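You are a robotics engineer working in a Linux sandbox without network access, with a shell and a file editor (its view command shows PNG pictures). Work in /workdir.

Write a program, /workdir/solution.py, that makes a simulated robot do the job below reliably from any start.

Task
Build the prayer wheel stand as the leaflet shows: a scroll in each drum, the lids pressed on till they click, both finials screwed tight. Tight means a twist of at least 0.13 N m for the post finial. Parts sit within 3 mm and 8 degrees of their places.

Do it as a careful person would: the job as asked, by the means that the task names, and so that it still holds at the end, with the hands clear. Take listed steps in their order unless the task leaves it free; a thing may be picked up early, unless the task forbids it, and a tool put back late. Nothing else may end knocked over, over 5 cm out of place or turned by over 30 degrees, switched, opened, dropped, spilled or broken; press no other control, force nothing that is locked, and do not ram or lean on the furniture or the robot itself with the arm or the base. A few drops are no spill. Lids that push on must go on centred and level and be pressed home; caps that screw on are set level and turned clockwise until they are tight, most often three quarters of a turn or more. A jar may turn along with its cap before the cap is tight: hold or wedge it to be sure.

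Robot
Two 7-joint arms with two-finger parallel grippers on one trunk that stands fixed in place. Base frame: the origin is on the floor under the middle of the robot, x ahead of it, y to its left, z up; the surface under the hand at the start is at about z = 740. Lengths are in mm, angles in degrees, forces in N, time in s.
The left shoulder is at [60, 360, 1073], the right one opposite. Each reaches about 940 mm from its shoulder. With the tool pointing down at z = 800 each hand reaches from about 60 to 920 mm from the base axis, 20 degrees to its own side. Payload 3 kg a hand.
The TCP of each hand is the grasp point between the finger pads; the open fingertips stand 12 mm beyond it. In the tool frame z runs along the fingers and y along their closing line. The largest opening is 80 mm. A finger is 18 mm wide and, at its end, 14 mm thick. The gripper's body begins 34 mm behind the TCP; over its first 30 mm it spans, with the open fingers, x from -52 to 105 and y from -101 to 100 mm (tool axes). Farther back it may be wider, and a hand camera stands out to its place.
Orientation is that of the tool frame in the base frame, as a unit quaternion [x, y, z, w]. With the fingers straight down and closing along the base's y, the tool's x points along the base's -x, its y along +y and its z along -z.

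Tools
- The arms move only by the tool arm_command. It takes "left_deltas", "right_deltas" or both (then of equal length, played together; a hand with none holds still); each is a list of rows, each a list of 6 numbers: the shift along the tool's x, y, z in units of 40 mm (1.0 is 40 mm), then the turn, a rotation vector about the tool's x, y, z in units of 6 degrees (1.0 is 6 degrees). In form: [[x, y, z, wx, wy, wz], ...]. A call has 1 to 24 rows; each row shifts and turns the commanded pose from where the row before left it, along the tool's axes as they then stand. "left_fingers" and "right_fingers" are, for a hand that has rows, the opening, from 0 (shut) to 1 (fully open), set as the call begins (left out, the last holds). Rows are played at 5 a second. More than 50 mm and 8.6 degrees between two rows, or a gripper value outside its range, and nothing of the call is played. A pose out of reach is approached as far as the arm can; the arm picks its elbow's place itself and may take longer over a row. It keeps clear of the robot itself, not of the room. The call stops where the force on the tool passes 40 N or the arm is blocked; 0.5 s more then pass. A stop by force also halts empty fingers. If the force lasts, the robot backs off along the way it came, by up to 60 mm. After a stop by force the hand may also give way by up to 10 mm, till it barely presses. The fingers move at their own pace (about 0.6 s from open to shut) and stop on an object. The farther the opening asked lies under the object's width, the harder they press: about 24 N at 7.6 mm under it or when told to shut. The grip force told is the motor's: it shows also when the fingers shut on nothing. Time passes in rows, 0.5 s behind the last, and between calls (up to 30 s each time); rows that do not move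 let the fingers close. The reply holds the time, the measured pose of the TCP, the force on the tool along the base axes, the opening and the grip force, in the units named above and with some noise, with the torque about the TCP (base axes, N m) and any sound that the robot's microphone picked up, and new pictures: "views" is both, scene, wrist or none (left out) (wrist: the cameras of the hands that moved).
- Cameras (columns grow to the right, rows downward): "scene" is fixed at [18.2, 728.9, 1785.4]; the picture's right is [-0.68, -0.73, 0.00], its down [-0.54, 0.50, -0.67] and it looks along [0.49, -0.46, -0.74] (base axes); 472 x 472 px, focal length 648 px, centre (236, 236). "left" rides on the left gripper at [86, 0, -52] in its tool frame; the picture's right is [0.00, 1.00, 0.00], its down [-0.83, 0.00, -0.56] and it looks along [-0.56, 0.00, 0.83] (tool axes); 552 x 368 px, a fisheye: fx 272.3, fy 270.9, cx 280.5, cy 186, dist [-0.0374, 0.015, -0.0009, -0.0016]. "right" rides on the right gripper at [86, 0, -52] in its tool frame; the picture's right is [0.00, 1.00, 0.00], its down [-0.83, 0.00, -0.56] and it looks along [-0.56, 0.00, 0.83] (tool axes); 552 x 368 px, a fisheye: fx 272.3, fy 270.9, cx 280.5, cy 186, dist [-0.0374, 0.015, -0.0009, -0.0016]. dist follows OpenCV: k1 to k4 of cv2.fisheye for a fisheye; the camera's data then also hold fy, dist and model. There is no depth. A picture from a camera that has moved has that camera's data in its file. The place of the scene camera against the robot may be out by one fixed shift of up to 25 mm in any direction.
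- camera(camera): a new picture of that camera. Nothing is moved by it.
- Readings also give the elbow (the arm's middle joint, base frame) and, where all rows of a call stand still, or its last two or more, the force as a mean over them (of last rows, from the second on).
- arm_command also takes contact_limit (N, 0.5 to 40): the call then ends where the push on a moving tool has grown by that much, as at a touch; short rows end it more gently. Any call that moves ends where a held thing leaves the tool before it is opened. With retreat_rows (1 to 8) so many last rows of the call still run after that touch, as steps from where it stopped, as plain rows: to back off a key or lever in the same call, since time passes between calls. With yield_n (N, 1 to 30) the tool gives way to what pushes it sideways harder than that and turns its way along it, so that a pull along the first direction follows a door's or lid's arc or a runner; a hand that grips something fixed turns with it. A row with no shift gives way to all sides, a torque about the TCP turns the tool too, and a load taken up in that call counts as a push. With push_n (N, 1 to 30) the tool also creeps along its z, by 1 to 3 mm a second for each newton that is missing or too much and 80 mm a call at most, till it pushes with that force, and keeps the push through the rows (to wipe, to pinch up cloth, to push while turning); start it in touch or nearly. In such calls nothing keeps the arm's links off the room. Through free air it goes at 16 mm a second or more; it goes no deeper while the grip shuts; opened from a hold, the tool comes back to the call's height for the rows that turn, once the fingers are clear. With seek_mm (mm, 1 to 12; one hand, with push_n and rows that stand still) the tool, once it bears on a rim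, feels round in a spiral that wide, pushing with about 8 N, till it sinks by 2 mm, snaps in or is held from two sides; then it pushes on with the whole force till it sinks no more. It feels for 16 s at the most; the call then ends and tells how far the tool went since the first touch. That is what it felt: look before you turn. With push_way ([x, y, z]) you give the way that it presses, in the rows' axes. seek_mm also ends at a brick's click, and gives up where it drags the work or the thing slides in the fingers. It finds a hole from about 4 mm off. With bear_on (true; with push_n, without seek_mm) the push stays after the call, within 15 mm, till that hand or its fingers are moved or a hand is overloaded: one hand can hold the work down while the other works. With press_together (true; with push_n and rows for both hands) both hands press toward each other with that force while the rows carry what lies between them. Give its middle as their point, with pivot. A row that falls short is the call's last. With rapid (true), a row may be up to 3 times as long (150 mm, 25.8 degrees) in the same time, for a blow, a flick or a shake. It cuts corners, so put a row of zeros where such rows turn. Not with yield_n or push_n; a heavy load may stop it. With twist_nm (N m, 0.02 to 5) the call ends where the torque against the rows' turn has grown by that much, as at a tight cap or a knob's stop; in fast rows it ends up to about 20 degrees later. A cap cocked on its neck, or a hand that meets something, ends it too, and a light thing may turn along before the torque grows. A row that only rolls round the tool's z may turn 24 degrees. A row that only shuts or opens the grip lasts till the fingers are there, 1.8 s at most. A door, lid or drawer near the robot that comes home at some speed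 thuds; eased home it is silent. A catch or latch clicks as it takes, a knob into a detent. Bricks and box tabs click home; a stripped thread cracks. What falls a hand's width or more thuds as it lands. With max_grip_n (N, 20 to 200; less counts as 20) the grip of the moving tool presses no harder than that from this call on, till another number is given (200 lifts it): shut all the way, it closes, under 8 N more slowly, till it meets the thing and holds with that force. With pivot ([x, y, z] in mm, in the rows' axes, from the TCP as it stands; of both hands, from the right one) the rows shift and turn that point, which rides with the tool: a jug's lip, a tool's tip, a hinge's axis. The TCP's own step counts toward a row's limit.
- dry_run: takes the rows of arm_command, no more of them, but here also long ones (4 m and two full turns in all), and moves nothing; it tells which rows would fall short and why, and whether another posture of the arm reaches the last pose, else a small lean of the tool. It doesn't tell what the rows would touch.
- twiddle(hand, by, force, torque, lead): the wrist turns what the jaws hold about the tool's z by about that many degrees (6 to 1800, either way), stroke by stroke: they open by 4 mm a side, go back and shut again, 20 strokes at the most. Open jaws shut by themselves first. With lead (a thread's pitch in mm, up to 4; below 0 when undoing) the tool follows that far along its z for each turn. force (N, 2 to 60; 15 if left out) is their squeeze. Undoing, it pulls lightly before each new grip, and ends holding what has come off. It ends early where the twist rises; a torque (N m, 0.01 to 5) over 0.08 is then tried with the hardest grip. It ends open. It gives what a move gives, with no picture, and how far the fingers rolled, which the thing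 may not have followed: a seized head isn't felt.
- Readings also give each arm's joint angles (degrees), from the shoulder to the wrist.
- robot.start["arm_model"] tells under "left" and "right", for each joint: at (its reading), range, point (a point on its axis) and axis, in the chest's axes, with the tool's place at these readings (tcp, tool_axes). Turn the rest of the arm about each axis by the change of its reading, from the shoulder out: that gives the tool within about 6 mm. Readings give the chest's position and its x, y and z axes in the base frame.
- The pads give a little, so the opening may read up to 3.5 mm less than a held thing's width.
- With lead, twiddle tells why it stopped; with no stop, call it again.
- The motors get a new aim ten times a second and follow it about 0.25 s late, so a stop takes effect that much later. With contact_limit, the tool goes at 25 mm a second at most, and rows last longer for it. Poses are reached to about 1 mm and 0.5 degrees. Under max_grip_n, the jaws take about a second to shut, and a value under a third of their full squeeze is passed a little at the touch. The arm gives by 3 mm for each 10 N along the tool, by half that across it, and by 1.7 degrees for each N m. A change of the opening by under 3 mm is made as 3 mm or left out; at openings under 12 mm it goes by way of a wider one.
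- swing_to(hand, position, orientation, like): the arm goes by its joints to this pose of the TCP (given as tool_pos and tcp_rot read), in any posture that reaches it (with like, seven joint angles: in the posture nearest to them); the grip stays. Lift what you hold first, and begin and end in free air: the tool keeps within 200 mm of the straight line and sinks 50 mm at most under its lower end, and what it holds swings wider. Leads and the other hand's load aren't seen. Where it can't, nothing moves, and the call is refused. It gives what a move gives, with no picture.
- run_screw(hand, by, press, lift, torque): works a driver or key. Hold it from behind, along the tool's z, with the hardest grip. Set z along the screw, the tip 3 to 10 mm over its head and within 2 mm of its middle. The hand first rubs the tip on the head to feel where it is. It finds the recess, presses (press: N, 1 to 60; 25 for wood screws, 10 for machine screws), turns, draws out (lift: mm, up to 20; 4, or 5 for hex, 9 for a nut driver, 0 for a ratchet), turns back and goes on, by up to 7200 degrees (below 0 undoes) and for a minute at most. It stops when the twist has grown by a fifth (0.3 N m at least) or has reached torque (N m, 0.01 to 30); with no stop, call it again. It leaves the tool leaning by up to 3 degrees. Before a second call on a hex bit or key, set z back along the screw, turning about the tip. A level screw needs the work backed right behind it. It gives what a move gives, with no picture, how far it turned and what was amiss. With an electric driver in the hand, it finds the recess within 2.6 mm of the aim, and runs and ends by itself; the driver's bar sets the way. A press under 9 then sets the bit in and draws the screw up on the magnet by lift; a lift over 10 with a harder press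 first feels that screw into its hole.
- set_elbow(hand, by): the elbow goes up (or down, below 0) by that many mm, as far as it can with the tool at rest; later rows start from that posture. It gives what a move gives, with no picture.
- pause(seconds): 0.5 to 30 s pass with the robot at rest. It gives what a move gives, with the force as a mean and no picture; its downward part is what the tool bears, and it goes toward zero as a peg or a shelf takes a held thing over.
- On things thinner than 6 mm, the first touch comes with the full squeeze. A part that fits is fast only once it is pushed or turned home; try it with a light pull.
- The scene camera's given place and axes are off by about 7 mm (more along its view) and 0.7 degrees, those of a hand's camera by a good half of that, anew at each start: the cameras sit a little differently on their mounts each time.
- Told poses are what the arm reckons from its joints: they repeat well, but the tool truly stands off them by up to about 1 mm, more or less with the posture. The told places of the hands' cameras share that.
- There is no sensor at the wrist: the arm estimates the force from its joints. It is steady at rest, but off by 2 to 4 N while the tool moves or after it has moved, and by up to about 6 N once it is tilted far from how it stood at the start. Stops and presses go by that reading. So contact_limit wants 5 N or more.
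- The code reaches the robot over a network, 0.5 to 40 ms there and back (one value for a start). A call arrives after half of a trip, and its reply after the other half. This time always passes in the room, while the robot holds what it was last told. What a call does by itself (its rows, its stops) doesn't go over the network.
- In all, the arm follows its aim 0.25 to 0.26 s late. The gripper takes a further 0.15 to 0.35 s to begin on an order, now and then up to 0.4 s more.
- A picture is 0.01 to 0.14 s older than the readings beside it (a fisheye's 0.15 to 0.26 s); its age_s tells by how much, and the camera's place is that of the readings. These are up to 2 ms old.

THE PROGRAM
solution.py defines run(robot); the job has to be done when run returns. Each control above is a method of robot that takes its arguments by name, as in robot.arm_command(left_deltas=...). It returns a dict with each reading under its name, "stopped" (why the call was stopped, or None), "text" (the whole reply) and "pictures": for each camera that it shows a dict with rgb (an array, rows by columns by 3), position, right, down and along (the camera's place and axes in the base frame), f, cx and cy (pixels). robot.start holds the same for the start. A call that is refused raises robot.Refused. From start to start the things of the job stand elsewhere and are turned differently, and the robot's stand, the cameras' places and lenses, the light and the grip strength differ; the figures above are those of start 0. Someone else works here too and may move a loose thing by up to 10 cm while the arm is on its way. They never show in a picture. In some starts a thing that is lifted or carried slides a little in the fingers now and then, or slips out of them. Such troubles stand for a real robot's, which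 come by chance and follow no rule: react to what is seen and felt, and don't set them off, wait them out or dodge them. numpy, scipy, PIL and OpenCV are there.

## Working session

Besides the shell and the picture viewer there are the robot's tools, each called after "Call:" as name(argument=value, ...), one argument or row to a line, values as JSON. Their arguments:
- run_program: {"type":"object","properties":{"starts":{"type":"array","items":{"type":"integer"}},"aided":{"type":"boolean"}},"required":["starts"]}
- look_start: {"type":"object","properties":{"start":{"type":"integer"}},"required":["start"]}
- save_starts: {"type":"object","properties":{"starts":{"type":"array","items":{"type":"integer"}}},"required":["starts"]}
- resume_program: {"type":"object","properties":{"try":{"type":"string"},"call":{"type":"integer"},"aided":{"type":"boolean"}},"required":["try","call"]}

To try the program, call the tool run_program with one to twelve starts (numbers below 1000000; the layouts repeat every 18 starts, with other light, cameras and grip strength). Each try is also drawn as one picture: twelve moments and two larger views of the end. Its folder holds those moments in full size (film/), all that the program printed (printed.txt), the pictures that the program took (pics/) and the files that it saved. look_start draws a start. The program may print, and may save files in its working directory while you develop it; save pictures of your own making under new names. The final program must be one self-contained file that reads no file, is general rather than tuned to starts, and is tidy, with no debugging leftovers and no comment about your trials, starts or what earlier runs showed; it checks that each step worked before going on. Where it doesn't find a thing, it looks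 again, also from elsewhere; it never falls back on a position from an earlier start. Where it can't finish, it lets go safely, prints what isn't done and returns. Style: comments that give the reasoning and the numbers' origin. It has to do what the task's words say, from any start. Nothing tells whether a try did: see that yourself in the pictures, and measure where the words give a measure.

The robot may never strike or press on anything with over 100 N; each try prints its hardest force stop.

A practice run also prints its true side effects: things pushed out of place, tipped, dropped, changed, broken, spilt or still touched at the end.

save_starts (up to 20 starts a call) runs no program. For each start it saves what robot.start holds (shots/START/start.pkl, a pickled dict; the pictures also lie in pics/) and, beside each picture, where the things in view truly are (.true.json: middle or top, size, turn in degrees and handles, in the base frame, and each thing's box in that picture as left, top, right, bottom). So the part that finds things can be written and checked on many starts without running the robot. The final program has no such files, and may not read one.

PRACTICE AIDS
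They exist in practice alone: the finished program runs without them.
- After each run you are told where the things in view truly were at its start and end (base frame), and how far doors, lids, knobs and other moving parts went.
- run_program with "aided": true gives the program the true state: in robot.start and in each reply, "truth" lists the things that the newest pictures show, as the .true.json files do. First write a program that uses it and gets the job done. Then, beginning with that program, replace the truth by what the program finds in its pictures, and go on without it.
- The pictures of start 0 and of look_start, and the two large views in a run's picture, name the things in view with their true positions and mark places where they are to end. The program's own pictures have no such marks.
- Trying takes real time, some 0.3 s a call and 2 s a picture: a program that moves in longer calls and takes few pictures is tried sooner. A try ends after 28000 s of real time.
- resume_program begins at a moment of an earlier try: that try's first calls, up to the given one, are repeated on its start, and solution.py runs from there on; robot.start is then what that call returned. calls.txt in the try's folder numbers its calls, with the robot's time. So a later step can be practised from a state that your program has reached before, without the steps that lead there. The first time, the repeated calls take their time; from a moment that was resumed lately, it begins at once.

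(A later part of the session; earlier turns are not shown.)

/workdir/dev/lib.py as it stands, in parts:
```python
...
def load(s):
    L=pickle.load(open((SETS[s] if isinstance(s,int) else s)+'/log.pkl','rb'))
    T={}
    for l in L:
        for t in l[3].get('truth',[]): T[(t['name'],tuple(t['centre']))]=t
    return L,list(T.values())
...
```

View /workdir/dev/m.png

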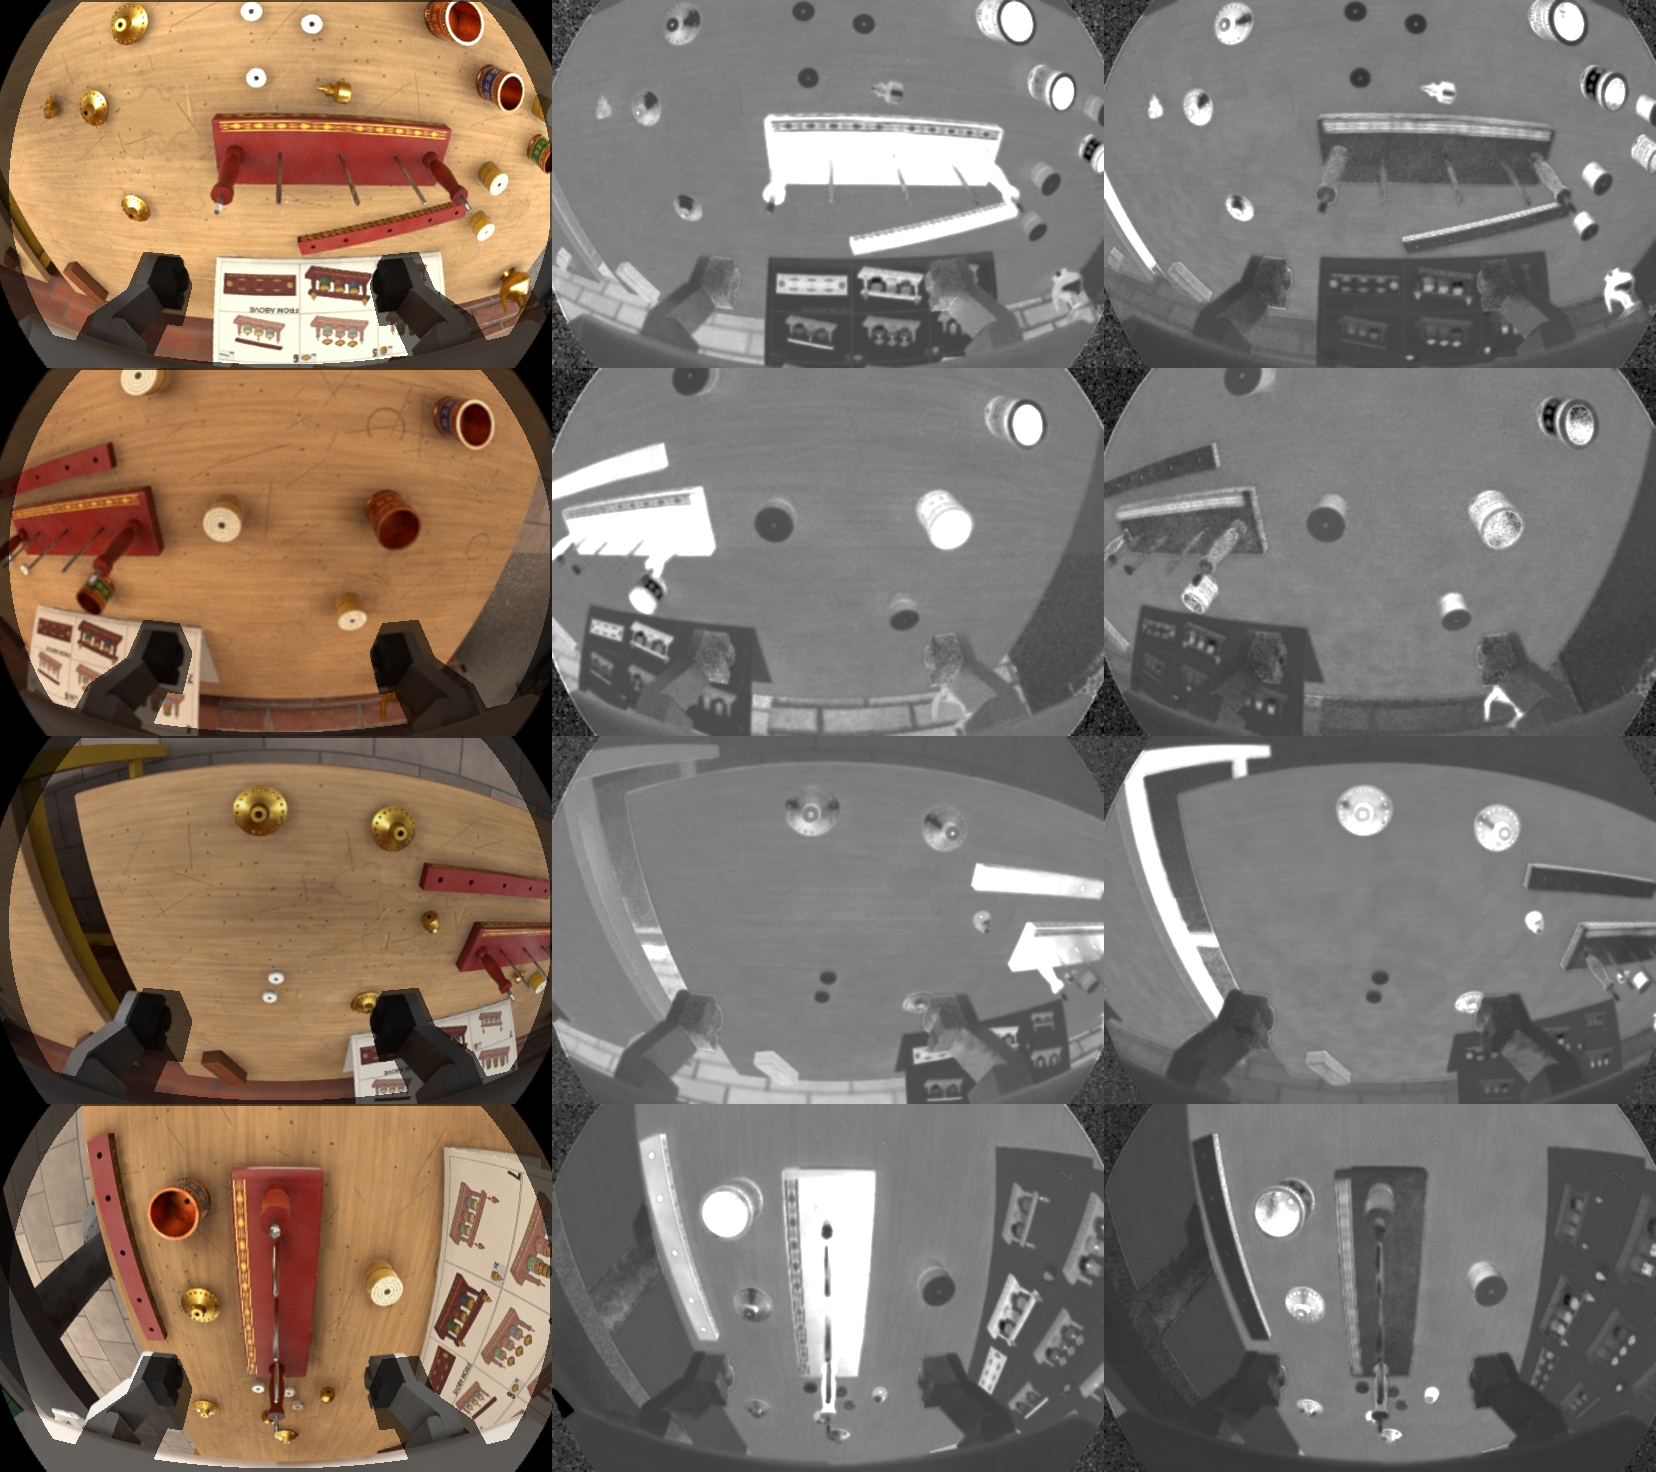

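```bash
cd /workdir; ls; cat src/10_motion.py; cat src/20_view.py
```

```text
dev
pics
runs
shots
solution.py
src
start0
"""Builds the prayer wheel stand of the leaflet with two arms and their hand cameras.

Lengths are in mm, angles in degrees, forces in N. A pose is [x, y, z, yaw, lean, roll].
"""
from functools import cached_property

import cv2
import numpy as np
from scipy.optimize import least_squares
from scipy.spatial.transform import Rotation

UP = np.array([0.0, 0.0, 1.0])
FINGERS_DOWN = np.diag([-1.0, 1.0, -1.0])
# A hand camera's told place and axes (right, down, along) in the tool frame.
CAMERA_PLACE = np.array([86.0, 0.0, -52.0])
CAMERA_AXES = np.array([[0.0, 1.0, 0.0], [-0.8278, 0.0, -0.561], [-0.561, 0.0, 0.8278]])
# Corners of a finger's tip and shank, y counted from the pad's face, as one hand sees the other.
FINGER_BLOCKS = [np.array([[x, y, z] for z, half, *faces in levels for x in (-half, half) for y in faces], float)
                 for levels in (((12, 9.5, -0.5, 14), (-7, 10, -0.5, 14)),
                                ((-7, 10, 6, 14), (-22, 11, 13, 25), (-36, 11, 12, 27)))]


class Trouble(Exception):
    """A step did not work; the caller may look again and repeat it."""


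def turn(axis, angle):
    return Rotation.from_euler(axis, angle, degrees=True).as_matrix()


def wrap(angle, period=360.0):
    return (angle + period / 2) % period - period / 2


def heading(angle):
    return np.array([np.cos(np.radians(angle)), np.sin(np.radians(angle)), 0.0])


def bearing(vector):
    return np.degrees(np.arctan2(vector[1], vector[0]))


def tool_axes(pose):
    """Yaw 0 has the camera on the robot's side; a lean over 0 lowers the camera."""
    return turn("ZYX", [pose[3], -pose[4], pose[5]]) @ FINGERS_DOWN


def make_pose(point, yaw, lean=0.0, roll=0.0):
    return np.array([*point, yaw, lean, roll], float)


def at_height(pose, z):
    return np.r_[pose[:2], z, pose[3:]]


class Hand:
    """One arm. It keeps the commanded pose, because rows count from that, not from the reading."""

    def __init__(self, robot, name):
        self.robot, self.name = robot, name
        self.side = 1 if name == "left" else -1
        self.shoulder = np.array([60.0, 360.0 * self.side, 1073.0])
        self.mount = np.zeros(6)  # how the camera truly sits against its told place
        self.aim = np.zeros(6)
        self.note(robot.start)
        self.aim = self.pose.copy()

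    def note(self, reply):
        self.reply = reply
        self.axes = Rotation.from_quat(reply[self.name + "_tcp_rot"]).as_matrix()
        yaw, pitch, roll = Rotation.from_matrix(self.axes @ FINGERS_DOWN).as_euler("ZYX", degrees=True)
        yaw = self.aim[3] + wrap(yaw - self.aim[3])
        self.pose = make_pose(reply[self.name + "_tool_pos"], yaw, -pitch, roll)
        self.force = np.array(reply[self.name + "_force"], float)
        self.opening = reply[self.name + "_opening"]
        self.joints = np.array(reply[self.name + "_joint angles"], float)

    def rows(self, path, step, swing):
        """Rows along straight legs through the poses of the path, and the pose after each row."""
        rows, poses, last = [], [], self.aim
        for goal in path:
            leg, start = goal - last, last
            count = int(np.ceil(max(np.linalg.norm(leg[:3]) / step, np.abs(leg[3:]).sum() / swing, 1)))
            for i in range(1, count + 1):
                pose, axes = start + leg * i / count, tool_axes(last)
                spin = Rotation.from_matrix(axes.T @ tool_axes(pose)).as_rotvec(degrees=True)
                rows.append(np.r_[axes.T @ (pose - last)[:3] / 40, spin / 6].tolist())
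                poses.append(pose)
                last = pose
        return rows, poses

    def play(self, path, step=40.0, opening=None, rest=0, **options):
        """Plays the path; tells whether it ran to its end without a stop."""
        rows, poses = self.rows(list(path) + [path[-1]] * rest, step, 8.0)
        if opening is not None:
            options[self.name + "_fingers"] = opening / 80
        for i in range(0, len(rows), 24):
            reply = self.robot.arm_command(**{self.name + "_deltas": rows[i:i + 24]}, **options)
            self.aim = poses[:i + 24][-1].copy()
            self.note(reply)
            if reply["stopped"]:
                self.aim = self.pose.copy()
                return False
        return True

    def move(self, *path, **options):
        """A move through free air that has to arrive."""
        for _ in range(3):
            if not self.play(path, **options):
                raise Trouble(f"the {self.name} hand was stopped: {self.reply['stopped']}")
            miss = self.pose - self.aim
            if np.linalg.norm(miss[:3]) < 1.6 and np.abs(miss[3:]).max() < 0.7:
                # The arm lands round its aim at random, so a share of each miss cures any drift.
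                self.aim += 0.2 * miss
                return
            self.aim, path = self.pose.copy(), path[-1:]
        if np.linalg.norm(miss[:3]) > 3 or np.abs(miss[3:]).max() > 1.5:
            raise Trouble(f"the {self.name} hand does not get there")

    def fingers(self, opening):
        """Sets the opening; the order takes up to 0.75 s to begin and 0.6 s to run."""
        self.play([self.aim], opening=opening, rest=6)

    def look(self):
        """A picture at rest: the fisheye's pictures are up to 0.26 s older than the readings."""
        self.play([self.aim], rest=1, views="wrist")
        return View(self.reply["pictures"][self.name], self.mount)


# ---------------------------------------------------------------- pictures

class View:
    """A fisheye picture with its camera, corrected by the hand's measured mount."""

    def __init__(self, picture, mount):
        self.picture = picture
        told = np.array([picture["right"], picture["down"], picture["along"]], float)
        self.origin = np.array(picture["position"], float) + mount[:3] @ told
        self.axes = Rotation.from_rotvec(mount[3:6], degrees=True).as_matrix().T @ told
        self.focal = np.array([picture["f"], picture["fy"]])
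        self.centre = np.array([picture["cx"], picture["cy"]])
        self.lens = np.r_[np.array(picture["dist"])[::-1], 1.0]
        # The told tool pose follows from the told camera, with finer digits than the quaternion.
        self.tool = told.T @ CAMERA_AXES
        self.tcp = np.array(picture["position"], float) - self.tool @ CAMERA_PLACE

    def project(self, points):
        local = (points - self.origin) @ self.axes.T
        radius = np.hypot(local[..., 0], local[..., 1])
        angle = np.minimum(np.arctan2(radius, local[..., 2]), 1.5)
        scale = angle * np.polyval(self.lens, angle ** 2) / np.maximum(radius, 1e-9)
        return self.centre + self.focal * local[..., :2] * scale[..., None]

    def cast(self, pixels, z):
        """Where the rays of these pixels meet the level z."""
        flat = (pixels - self.centre) / self.focal
        bent = np.maximum(np.linalg.norm(flat, axis=-1), 1e-9)
        angle = bent
        for _ in range(6):
            angle = bent / np.polyval(self.lens, angle ** 2)
        rays = np.concatenate([flat * (np.sin(angle) / bent)[..., None], np.cos(angle)[..., None]], -1) @ self.axes
        return self.origin + rays * ((z - self.origin[2]) / np.minimum(rays[..., 2], -1e-3))[..., None]

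    @cached_property
    def rgb(self):
        return np.asarray(self.picture["rgb"], np.float32)

    @cached_property
    def lit(self):
        """Inside the lens's circle, clear of the frame and of the gripper's body at the bottom."""
        v, u = np.indices(self.rgb.shape[:2])
        du, dv = u - self.centre[0], v - self.centre[1]
        return (np.hypot(du, dv) < 272) & (v > 1) & (dv < 178 - (du / 42) ** 2) & (u > 1) & (u < u.max() - 1)

    @cached_property
    def tone(self):
        """Logs of red/green, green/blue and brightness, each counted from the table's wood.

        The wood is the commonest colour near (0.25, 0.42), so it takes out cast and exposure."""
        logs = np.log(cv2.GaussianBlur(self.rgb, (0, 0), 0.7) + 6)
        tone = logs @ np.float32([[1, 0, 0.3], [-1, 1, 0.5], [0, -1, 0.2]])
        upper = tone[:260:3, ::3][self.lit[:260:3, ::3]]
        wood = np.array([0.25, 0.42])
        for window in (0.25, 0.15, 0.08, 0.08):
            near = upper[np.abs(upper[:, :2] - wood).max(1) < window]
            wood = np.median(near[:, :2], axis=0) if len(near) else wood
        return tone - np.float32([*wood, np.median(near[:, 2]) if len(near) else 5.0])

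    def read(self, image, pixels):
        """The image's values at these pixels, and 0 outside it."""
        flat = pixels.astype(np.float32).reshape(-1, pixels.shape[-2] if pixels.ndim > 2 else 1, 2)
        values = cv2.remap(np.asarray(image, np.float32), flat, None, cv2.INTER_LINEAR)
        return values.reshape(pixels.shape[:-1] + image.shape[2:])

    def clear(self, opening):
        """The pixels that show the room and not the fingers at this opening."""
        hidden = np.zeros(self.rgb.shape[:2], np.uint8)
        for side in (1, -1):
            for block in FINGER_BLOCKS:
                corners = block * [1, side, 1] + [0, side * opening / 2, 0]
                outline = cv2.convexHull(self.project(self.tcp + corners @ self.tool.T).astype(np.float32))
                cv2.fillConvexPoly(hidden, np.round(outline).astype(np.int32), 1)
        return self.lit & (cv2.dilate(hidden, np.ones((5, 5))) == 0)
```

```bash
cd /workdir; cat dev/cal.py; cat dev/collect.py; cat dev/lib.py; cat dev/mont.py; cat dev/layouts.py; ls runs dev
```

```text
import sys,time; sys.path.insert(0,'dev')
from base import *
from scipy.optimize import least_squares
def mount(p,x):
    A=np.array([p['right'],p['down'],p['along']])
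    q=dict(p); q['position']=np.array(p['position'])+A.T@x[:3]
    B=Rot.from_rotvec(np.radians(x[3:6])).as_matrix().T@A
    q['right'],q['down'],q['along']=B
    if len(x)>7:
        q['f']=p['f']*(1+x[7]/100); q['fy']=p['fy']*(1+x[7]/100); q['cx']=p['cx']+x[8]; q['cy']=p['cy']+x[9]
    return q
def hit(p,uv,z):
    d=rays(p,uv); return p['position']+d*((z-p['position'][2])/d[:,2])[:,None]
def prep(p):
    f=p['rgb'].astype(np.float32)+4
    g=cv2.GaussianBlur(np.log(f),(0,0),1.0)
    a=g[...,0]-g[...,1]; b=g[...,1]-g[...,2]
    m=np.median(a[60:240,130:420]),np.median(b[60:240,130:420])
    ok=(abs(a-m[0])<0.09)&(abs(b-m[1])<0.13)
    ok[255:]=0
    ok=cv2.erode(cv2.morphologyEx(ok.astype(np.uint8),cv2.MORPH_CLOSE,np.ones((3,3))),np.ones((5,5)))
    return np.log(f.mean(2)),ok
def calibrate(P,c,x=None,free=7,verbose=True):
    x=np.zeros(free); x[6]=740
    pre=[prep(p) for p in P]
    N=480; s=1.0
    gx,gy=np.meshgrid(np.arange(N),np.arange(N),indexing='ij')
    o=np.array([c[0]-N*s/2,c[1]-N*s/2])
    for it,(sr,hp) in enumerate(((14,24),(4,16),(3,16))):
        Q=[mount(p,x) for p in P]; I=[]
        for q,(g,ok) in zip(Q,pre):
            G=np.stack([o[0]+gx*s,o[1]+gy*s,np.full(gx.shape,x[6])],-1)
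            m=proj(q,G).astype(np.float32)
            im=cv2.remap(g,m[...,0],m[...,1],cv2.INTER_CUBIC); k=cv2.remap(ok,m[...,0],m[...,1],cv2.INTER_NEAREST)
            v=G-q['position']; k[np.linalg.norm(v,axis=2)**2/abs(v[...,2])>520]=0
            k=k.astype(np.float32)
            w=lambda sg:cv2.GaussianBlur(im*k,(0,0),sg)/(cv2.GaussianBlur(k,(0,0),sg)+1e-3)
            I.append(((w(1.0)-w(4))*k,k))
        M=[]
        for i in range(len(P)):
            for j in range(i+1,len(P)):
                for a in range(40,N-40,32):
                    for b in range(40,N-40,32):
                        if I[i][1][a-hp:a+hp,b-hp:b+hp].mean()<0.97 or I[j][1][a-hp:a+hp,b-hp:b+hp].mean()<0.97: continue
                        r=cv2.matchTemplate(I[j][0][a-hp-sr:a+hp+sr,b-hp-sr:b+hp+sr],I[i][0][a-hp:a+hp,b-hp:b+hp],cv2.TM_CCOEFF_NORMED)
                        u,v=np.unravel_index(r.argmax(),r.shape)
                        if r[u,v]<0.6 or min(u,v)==0 or max(u,v)==2*sr: continue
                        n=r[u-1:u+2,v-1:v+2]
                        g=np.array([n[2,1]-n[0,1],n[1,2]-n[1,0]])/2
                        xy=(n[2,2]+n[0,0]-n[0,2]-n[2,0])/4
                        H=-np.array([[n[2,1]+n[0,1]-2*n[1,1],xy],[xy,n[1,2]+n[1,0]-2*n[1,1]]])
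                        if np.linalg.eigvalsh(H)[0]<0.02: continue
                        d=np.linalg.solve(H,g)+[u-sr,v-sr]
                        A=np.r_[o+np.array([a,b])*s,x[6]]; B=A+np.r_[d*s,0]
                        M.append((i,j,*proj(Q[i],A),*proj(Q[j],B),*np.linalg.cholesky(H/0.1).ravel()))
        M=np.array(M); ii=M[:,0].astype(int); jj=M[:,1].astype(int); W=M[:,6:].reshape(-1,2,2)
        def diff(x):
            A=np.zeros((len(M),3));B=A.copy()
            for k,p in enumerate(P):
                q=mount(p,x)
                if (ii==k).any(): A[ii==k]=hit(q,M[ii==k,2:4],x[6])
                if (jj==k).any(): B[jj==k]=hit(q,M[jj==k,4:6],x[6])
            return (A-B)[:,:2]
        res=lambda x:np.einsum('nij,ni->nj',W,diff(x)).ravel()
        sol=least_squares(res,x,loss='cauchy',f_scale=(1.5 if it==0 else 0.4)); x=sol.x
        if verbose: print(it,len(M),x.round(2),'med',np.median(abs(diff(x)),axis=0).round(3))
    if verbose:
        d=diff(x)
        for k in range(len(P)): print(k,(ii==k).sum()+(jj==k).sum(),np.median(np.vstack([d[ii==k],-d[jj==k]]),axis=0).round(2))
    return x
if __name__=='__main__':
    L=pickle.load(open('runs/005_start0/log.pkl','rb'))
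    for h,c in (('left',(620,480)),('right',(620,-250))):
        P=[l[2] for l in L if l[0]=='cal' and l[1]==h]
        t=time.time(); calibrate(P,c); print(time.time()-t)
        print(calibrate(P,c,free=10,verbose=False).round(2))
        for sub in ((0,1,3,7),(0,4,8,5),(2,4,6,9),(1,3,5,8)):
            print(sub,calibrate([P[i] for i in sub],c,verbose=False).round(2))
import pickle
class View:
    def __init__(s,p,m): s.p=p
SURVEY=[(590,130,990,0,0),(700,300,960,-90,0),(720,540,930,-90,0),(640,560,900,-45,-30),(600,400,970,0,0),(600,600,950,0,0),(600,480,890,0,25),(620,420,930,75,0),(600,480,890,0,-30)]
SURVEYR=[(590,-130,990,0,0),(700,-100,960,90,0),(700,-330,930,90,0),(620,-330,900,45,-30),(600,-200,970,0,0),(600,-380,950,0,0),(600,-280,890,0,25),(620,-200,930,-75,0),(600,-280,890,0,-30)]
def run(robot):
    log=[]
    H={n:Hand(robot,n) for n in ('left','right')}
    def shot(h,tag):
        v=h.look(); log.append((tag,h.name,v.p,{k:x for k,x in h.reply.items() if k!='pictures'}))
    H['right'].move(make_pose((480,-420,1000),0))
    for n,S in (('left',SURVEY),('right',SURVEYR)):
        h=H[n]
        for s in S:
            h.move(make_pose(s[:3],s[3],s[4])); shot(h,'survey')
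        h.move(make_pose((480,480*h.side,1000),0))
    T={}
    for l in log:
        for t in l[3]['truth']: T[(t['name'],tuple(t['centre']))]=t
    T=list(T.values())
    b=[t for t in T if 'base' in t['name']][0]['centre']
    h=H['left']
    for dy in (72,0,-72):
        h.move(make_pose((b[0],b[1]+dy,960),-90),make_pose((b[0],b[1]+dy,895),-90)); shot(h,'base')
    h.move(make_pose((b[0],b[1],960),-90),make_pose((480,480,1000),0))
    for n in ('left','right'):
        h=H[n]; seen={}
        for t in T:
            c=np.array(t['centre'])
            if 'base' in t['name'] or 'leaf' in t['name'] or (c[1]>60)!=(n=='left'): continue
            seen[t['name']]=seen.get(t['name'],0)+1
            if seen[t['name']]>(2 if 'finial' in t['name'] else 1): continue
            az=bearing(c-h.shoulder); p=c+heading(az)*40
            r=np.linalg.norm((p-h.shoulder)[:2])
            if r>770: p-=heading(az)*(r-770)
            near=abs(p[0]-b[0])<150 and abs(p[1]-b[1])<260
            z=895 if near else 850
            try:
                h.move(at_height(h.aim,930),make_pose((p[0],p[1],930),az),make_pose((p[0],p[1],z),az)); shot(h,t['name'])
            except Trouble as e: print(e)
        h.move(at_height(h.aim,930),make_pose((480,480*h.side,1000),0))
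    pickle.dump(log,open('log.pkl','wb'))
import glob,pickle,sys,time
exec(''.join(open(f).read() for f in sorted(glob.glob('/workdir/src/[0-8]*.py'))))
np.set_printoptions(suppress=True,linewidth=160,precision=2)
SETS={int(d.split('start')[1]):d for d in glob.glob('/workdir/runs/00[89]_start*')}
def load(s):
    L=pickle.load(open((SETS[s] if isinstance(s,int) else s)+'/log.pkl','rb'))
    T={}
    for l in L:
        for t in l[3].get('truth',[]): T[(t['name'],tuple(t['centre']))]=t
    return L,list(T.values())
def sheet(ims,nc,name='dev/m.png'):
    ims=[np.clip(i,0,255).astype(np.uint8) for i in ims]
    ims=[np.dstack([i]*3) if i.ndim==2 else i for i in ims]
    while len(ims)%nc: ims.append(ims[0]*0)
    cv2.imwrite('/workdir/'+name,np.vstack([np.hstack(ims[i:i+nc]) for i in range(0,len(ims),nc)])[...,::-1])
import sys,pickle,cv2,numpy as np
L=pickle.load(open(sys.argv[1],'rb'))
idx=eval(sys.argv[2]); nc=int(sys.argv[3]); sc=float(sys.argv[4]) if len(sys.argv)>4 else 1
ims=[]
for i in idx:
    im=L[i][2]['rgb'].copy()
    im=cv2.resize(im,None,fx=sc,fy=sc,interpolation=cv2.INTER_CUBIC if sc>1 else cv2.INTER_AREA)
    cv2.putText(im,f'{i} {L[i][0]}',(2,14),0,0.45,(0,255,255),1); ims.append(im)
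while len(ims)%nc: ims.append(ims[0]*0)
cv2.imwrite('dev/m.png',np.vstack([np.hstack(ims[i:i+nc]) for i in range(0,len(ims),nc)])[...,::-1])
import json,pickle,glob,numpy as np,cv2
for s in range(18):
    st=pickle.load(open(f'shots/{s}/start.pkl','rb'))
    T={}
    for c in ['scene','left','right']:
        for t in json.load(open(f'shots/{s}/pics/000_{c}.true.json'))['things']:
            T[(t['name'],tuple(t['centre']))]=t
    print('==',s,len(T),st['left_tool_pos'],st['right_tool_pos'],st['pictures']['scene']['position'],st['pictures']['scene']['f'],st['pictures']['left']['f'])
    by={}
    for k,t in sorted(T.items()):
        by.setdefault(k[0],[]).append(t)
    for n,ts in by.items():
        print('   ',n,ts[0]['size'],[(tuple(int(x) for x in t['centre']),int(t['yaw']),t['tilt']) for t in ts])
ims=[pickle.load(open(f'shots/{s}/start.pkl','rb'))['pictures']['scene']['rgb'] for s in range(18)]
for k in range(2):
    M=np.vstack([np.hstack(ims[k*9+r*3:k*9+r*3+3]) for r in range(3)])
    cv2.imwrite(f'dev/scenes{k}.png',M[...,::-1])
dev:
base.py
cal.py
collect.py
layouts.py
leaf.png
lib.py
m.png
m0.png
m1.png
mont.py
scenes0.png
scenes1.png
t1.py
t2.py
t3.py
t4.py
t5.py
t6.py

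runs:
002_start1
003_start0
004_start0
005_start0
006_start0
007_start0
008_start0
008_start11
009_start1
009_start10
009_start13
009_start14
009_start16
009_start4
009_start7
009_start8
```

View /workdir/start0/pics/000_scene.png

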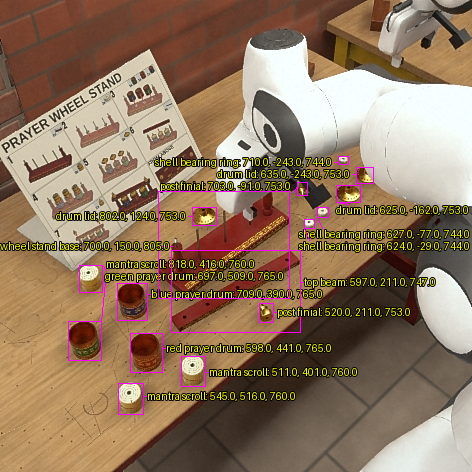

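View /workdir/dev/leaf.png

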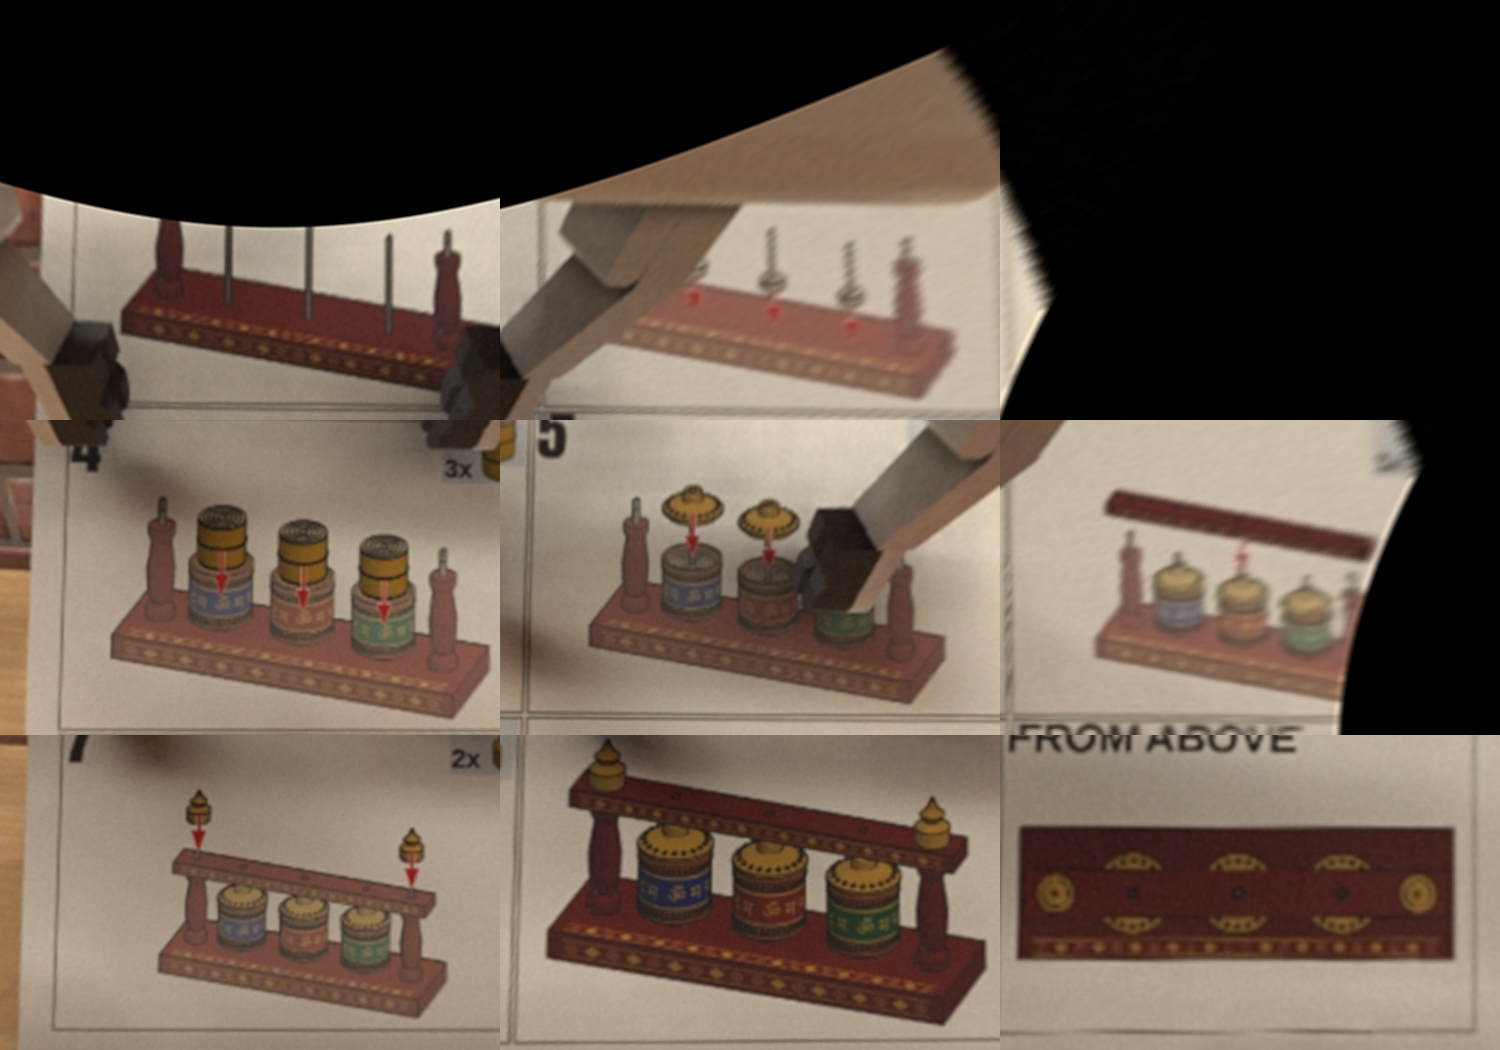

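```bash
cd /workdir; cat > dev/lay2.py <<'E'
import json,pickle,numpy as np
short={'shell bearing ring':'ring','drum lid':'lid','post finial':'fin','mantra scroll':'scr','top beam':'beam'}
for s in range(18):
    T={}
    for c in ['scene','left','right']:
        for t in json.load(open(f'shots/{s}/pics/000_{c}.true.json'))['things']:
            T[(t['name'],tuple(t['centre']))]=t
    by={}
    for k,t in sorted(T.items()):
        n=short.get(k[0],'base' if 'base' in k[0] else k[0].split()[0][:3])
        by.setdefault(n,[]).append('%d,%d'%tuple(t['centre'][:2])+('/%d'%t['yaw'] if n in('beam','fin') else ''))
    print(s,'; '.join(n+' '+' '.join(v) for n,v in by.items()))
E
python3 dev/lay2.py; python3 -c "
import json;print(json.dumps(json.load(open('shots/0/pics/000_scene.true.json')))[:1500])"
```

```text
0 blu 709,390; lid 625,-162 635,-243 802,124; gre 697,509; scr 511,401 545,516 818,416; fin 520,211/-18 703,-91/137; red 598,441; ring 624,-29 627,-77 710,-243; beam 597,211/-98; base 700,150
1 blu 551,554; lid 641,-168 678,11 799,17; gre 702,507; scr 541,462 837,485 881,577; fin 548,-20/25 753,-186/-80; red 707,620; ring 752,-76 781,358 805,135; beam 600,223/-88; base 700,250
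2 blu 753,536; lid 489,32 599,39 797,-89; gre 477,493; scr 455,311 585,440 764,334; fin 566,-57/33 715,6/77; red 641,566; ring 574,143 666,16 686,-129; beam 520,250/-90; base 650,250
3 blu 632,384; lid 473,-250 538,-350 686,-377; gre 527,304; scr 446,275 722,277 822,448; fin 623,-178/-17 753,3/126; red 594,492; ring 571,-227 639,-231 837,-196; beam 528,29/-104; base 650,50
4 blu 676,499; lid 550,204 652,-151 699,-39; gre 559,373; scr 604,605 761,635 826,434; fin 557,62/-70 790,-187/-33; red 799,532; ring 828,-126 831,225 840,-25; beam 634,218/-92; base 750,200
5 blu 560,537; lid 498,54 667,-76 709,-182; gre 759,215; scr 577,705 694,503 780,496; fin 604,-160/91 677,50/-142; red 646,610; ring 574,-89 599,47 818,-80; beam 482,263/-79; base 650,250
6 blu 686,534; lid 732,-55 760,45 854,-228; gre 756,270; scr 447,322 541,454 726,374; fin 526,-39/-112 598,-265/65; red 619,373; ring 487,-214 514,-128 572,144; beam 513,180/-92; base 650,150
7 blu 852,343; lid 569,-121 580,-217 744,-183; gre 583,324; scr 706,441 793,485 839,255; fin 607,-328/-149 851,3/-73; red 703,309; ring 568,145 811,-200 863,-208; beam 643,97/97; base 750,100
8 blu 603,316; lid 558,-80 600,178 720,-195; gre 585,520; scr 738,517 825,224 906,594; fin 687,-101/-63 788,-23/-83; red 591,673; ring 668,0 720,-13 738,-61; beam 510,262/-87; base 700,200
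9 blu 477,572; lid 450,-11 534,12 729,20; gre 740,200; scr 641,474 665,718 679,553; fin 502,-160/-148 634,17/180; red 785,636; ring 747,86 780,-146 835,-86; beam 512,234/-71; base 650,250
10 blu 794,472; lid 557,-243 580,-155 665,-452; gre 492,19; scr 528,482 698,482 757,139; fin 459,-315/-109 523,-330/-173; red 634,564; ring 564,14 683,-342 790,-283; beam 550,223/-93; base 650,50
11 blu 533,413; lid 479,-49 580,-127 754,-104; gre 619,581; scr 544,546 676,465 780,495; fin 560,-212/168 573,185/-105; red 467,318; ring 485,97 500,160 562,102; beam 785,301/105; base 650,200
12 blu 722,564; lid 460,110 481,-165 742,21; gre 457,222; scr 744,269 808,535 825,444; fin 579,-119/-110 642,-64/156; red 518,480; ring 557,30 578,-58 744,-190; beam 534,214/-88; base 650,250
13 blu 814,640; lid 570,-216 582,-73 868,-52; gre 586,515; scr 578,702 792,535 866,418; fin 706,11/38 837,322/128; red 713,630; ring 565,295 802,-201 846,-211; beam 635,124/91; base 750,250
14 blu 513,596; lid 484,-102 560,-385 609,-166; gre 766,106; scr 478,270 642,341 788,501; fin 490,-251/173 648,-242/-93; red 639,526; ring 698,-228 715,-162 740,-112; beam 564,57/92; base 650,100
15 blu 629,608; lid 580,-111 677,-50 743,-196; gre 759,669; scr 516,579 521,481 742,213; fin 596,-26/163 815,-86/-106; red 659,455; ring 442,104 541,-44 757,-58; beam 514,260/80; base 650,250
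16 blu 778,524; lid 425,-3 570,-110 650,-225; gre 577,475; scr 478,340 715,324 817,307; fin 746,-93/89 781,167/-87; red 699,432; ring 463,-221 557,-44 577,-181; beam 524,134/-94; base 650,100
17 blu 730,352; lid 512,-124 712,-113 827,-142; gre 540,364; scr 657,429 759,516 815,142; fin 619,-315/114 667,-183/176; red 532,466; ring 507,-313 685,-282 760,-286; beam 593,-78/83; base 700,100
{"time_s": 0.0, "things": [{"name": "shell bearing ring", "centre": [627.0, -77.0, 744.0], "size": [22.0, 21.0, 9.0], "yaw": 99.0, "tilt": 0, "foot_top_z": [740.0, 749.0], "box": [317, 207, 328, 217]}, {"name": "blue prayer drum", "centre": [709.0, 390.0, 765.0], "size": [53.0, 53.0, 50.0], "yaw": 55.0, "tilt": 0, "foot_top_z": [740.0, 790.0], "box": [117, 283, 147, 320]}, {"name": "mantra scroll", "centre": [545.0, 516.0, 760.0], "size": [40.0, 38.0, 40.0], "yaw": 3.0, "tilt": 0, "foot_top_z": [740.0, 780.0], "box": [118, 383, 143, 414]}, {"name": "shell bearing ring", "centre": [710.0, -243.0, 744.0], "size": [22.0, 21.0, 9.0], "yaw": 15.0, "tilt": 0, "foot_top_z": [740.0, 749.0], "box": [338, 156, 348, 164]}, {"name": "red prayer drum", "centre": [598.0, 441.0, 765.0], "size": [53.0, 53.0, 50.0], "yaw": 6.0, "tilt": 0, "foot_top_z": [740.0, 790.0], "box": [130, 333, 162, 372]}, {"name": "mantra scroll", "centre": [511.0, 401.0, 760.0], "size": [40.0, 38.0, 40.0], "yaw": -148.0, "tilt": 0, "foot_top_z": [740.0, 780.0], "box": [181, 356, 205, 386]}, {"name": "shell bearing ring", "centre": [624.0, -29.0, 744.0], "size": [22.0, 21.0, 9.0], "yaw": -44.0, "tilt": 0, "foot_top_z": [740.0, 749.0], "box": [304, 219, 314, 228]}, {"name": "green prayer drum", "centre": [697.0, 509.0, 765.0], "size": [53.0, 53.0, 50.0], "yaw": 130.0, "tilt": 0, "foot_top_z": [740.0, 790.0], "box": [68, 321, 101, 360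]}, {"name": "mantra scroll", "centre": [818.0, 416.0, 760.0], "size": [40.0, 38.0, 40
```

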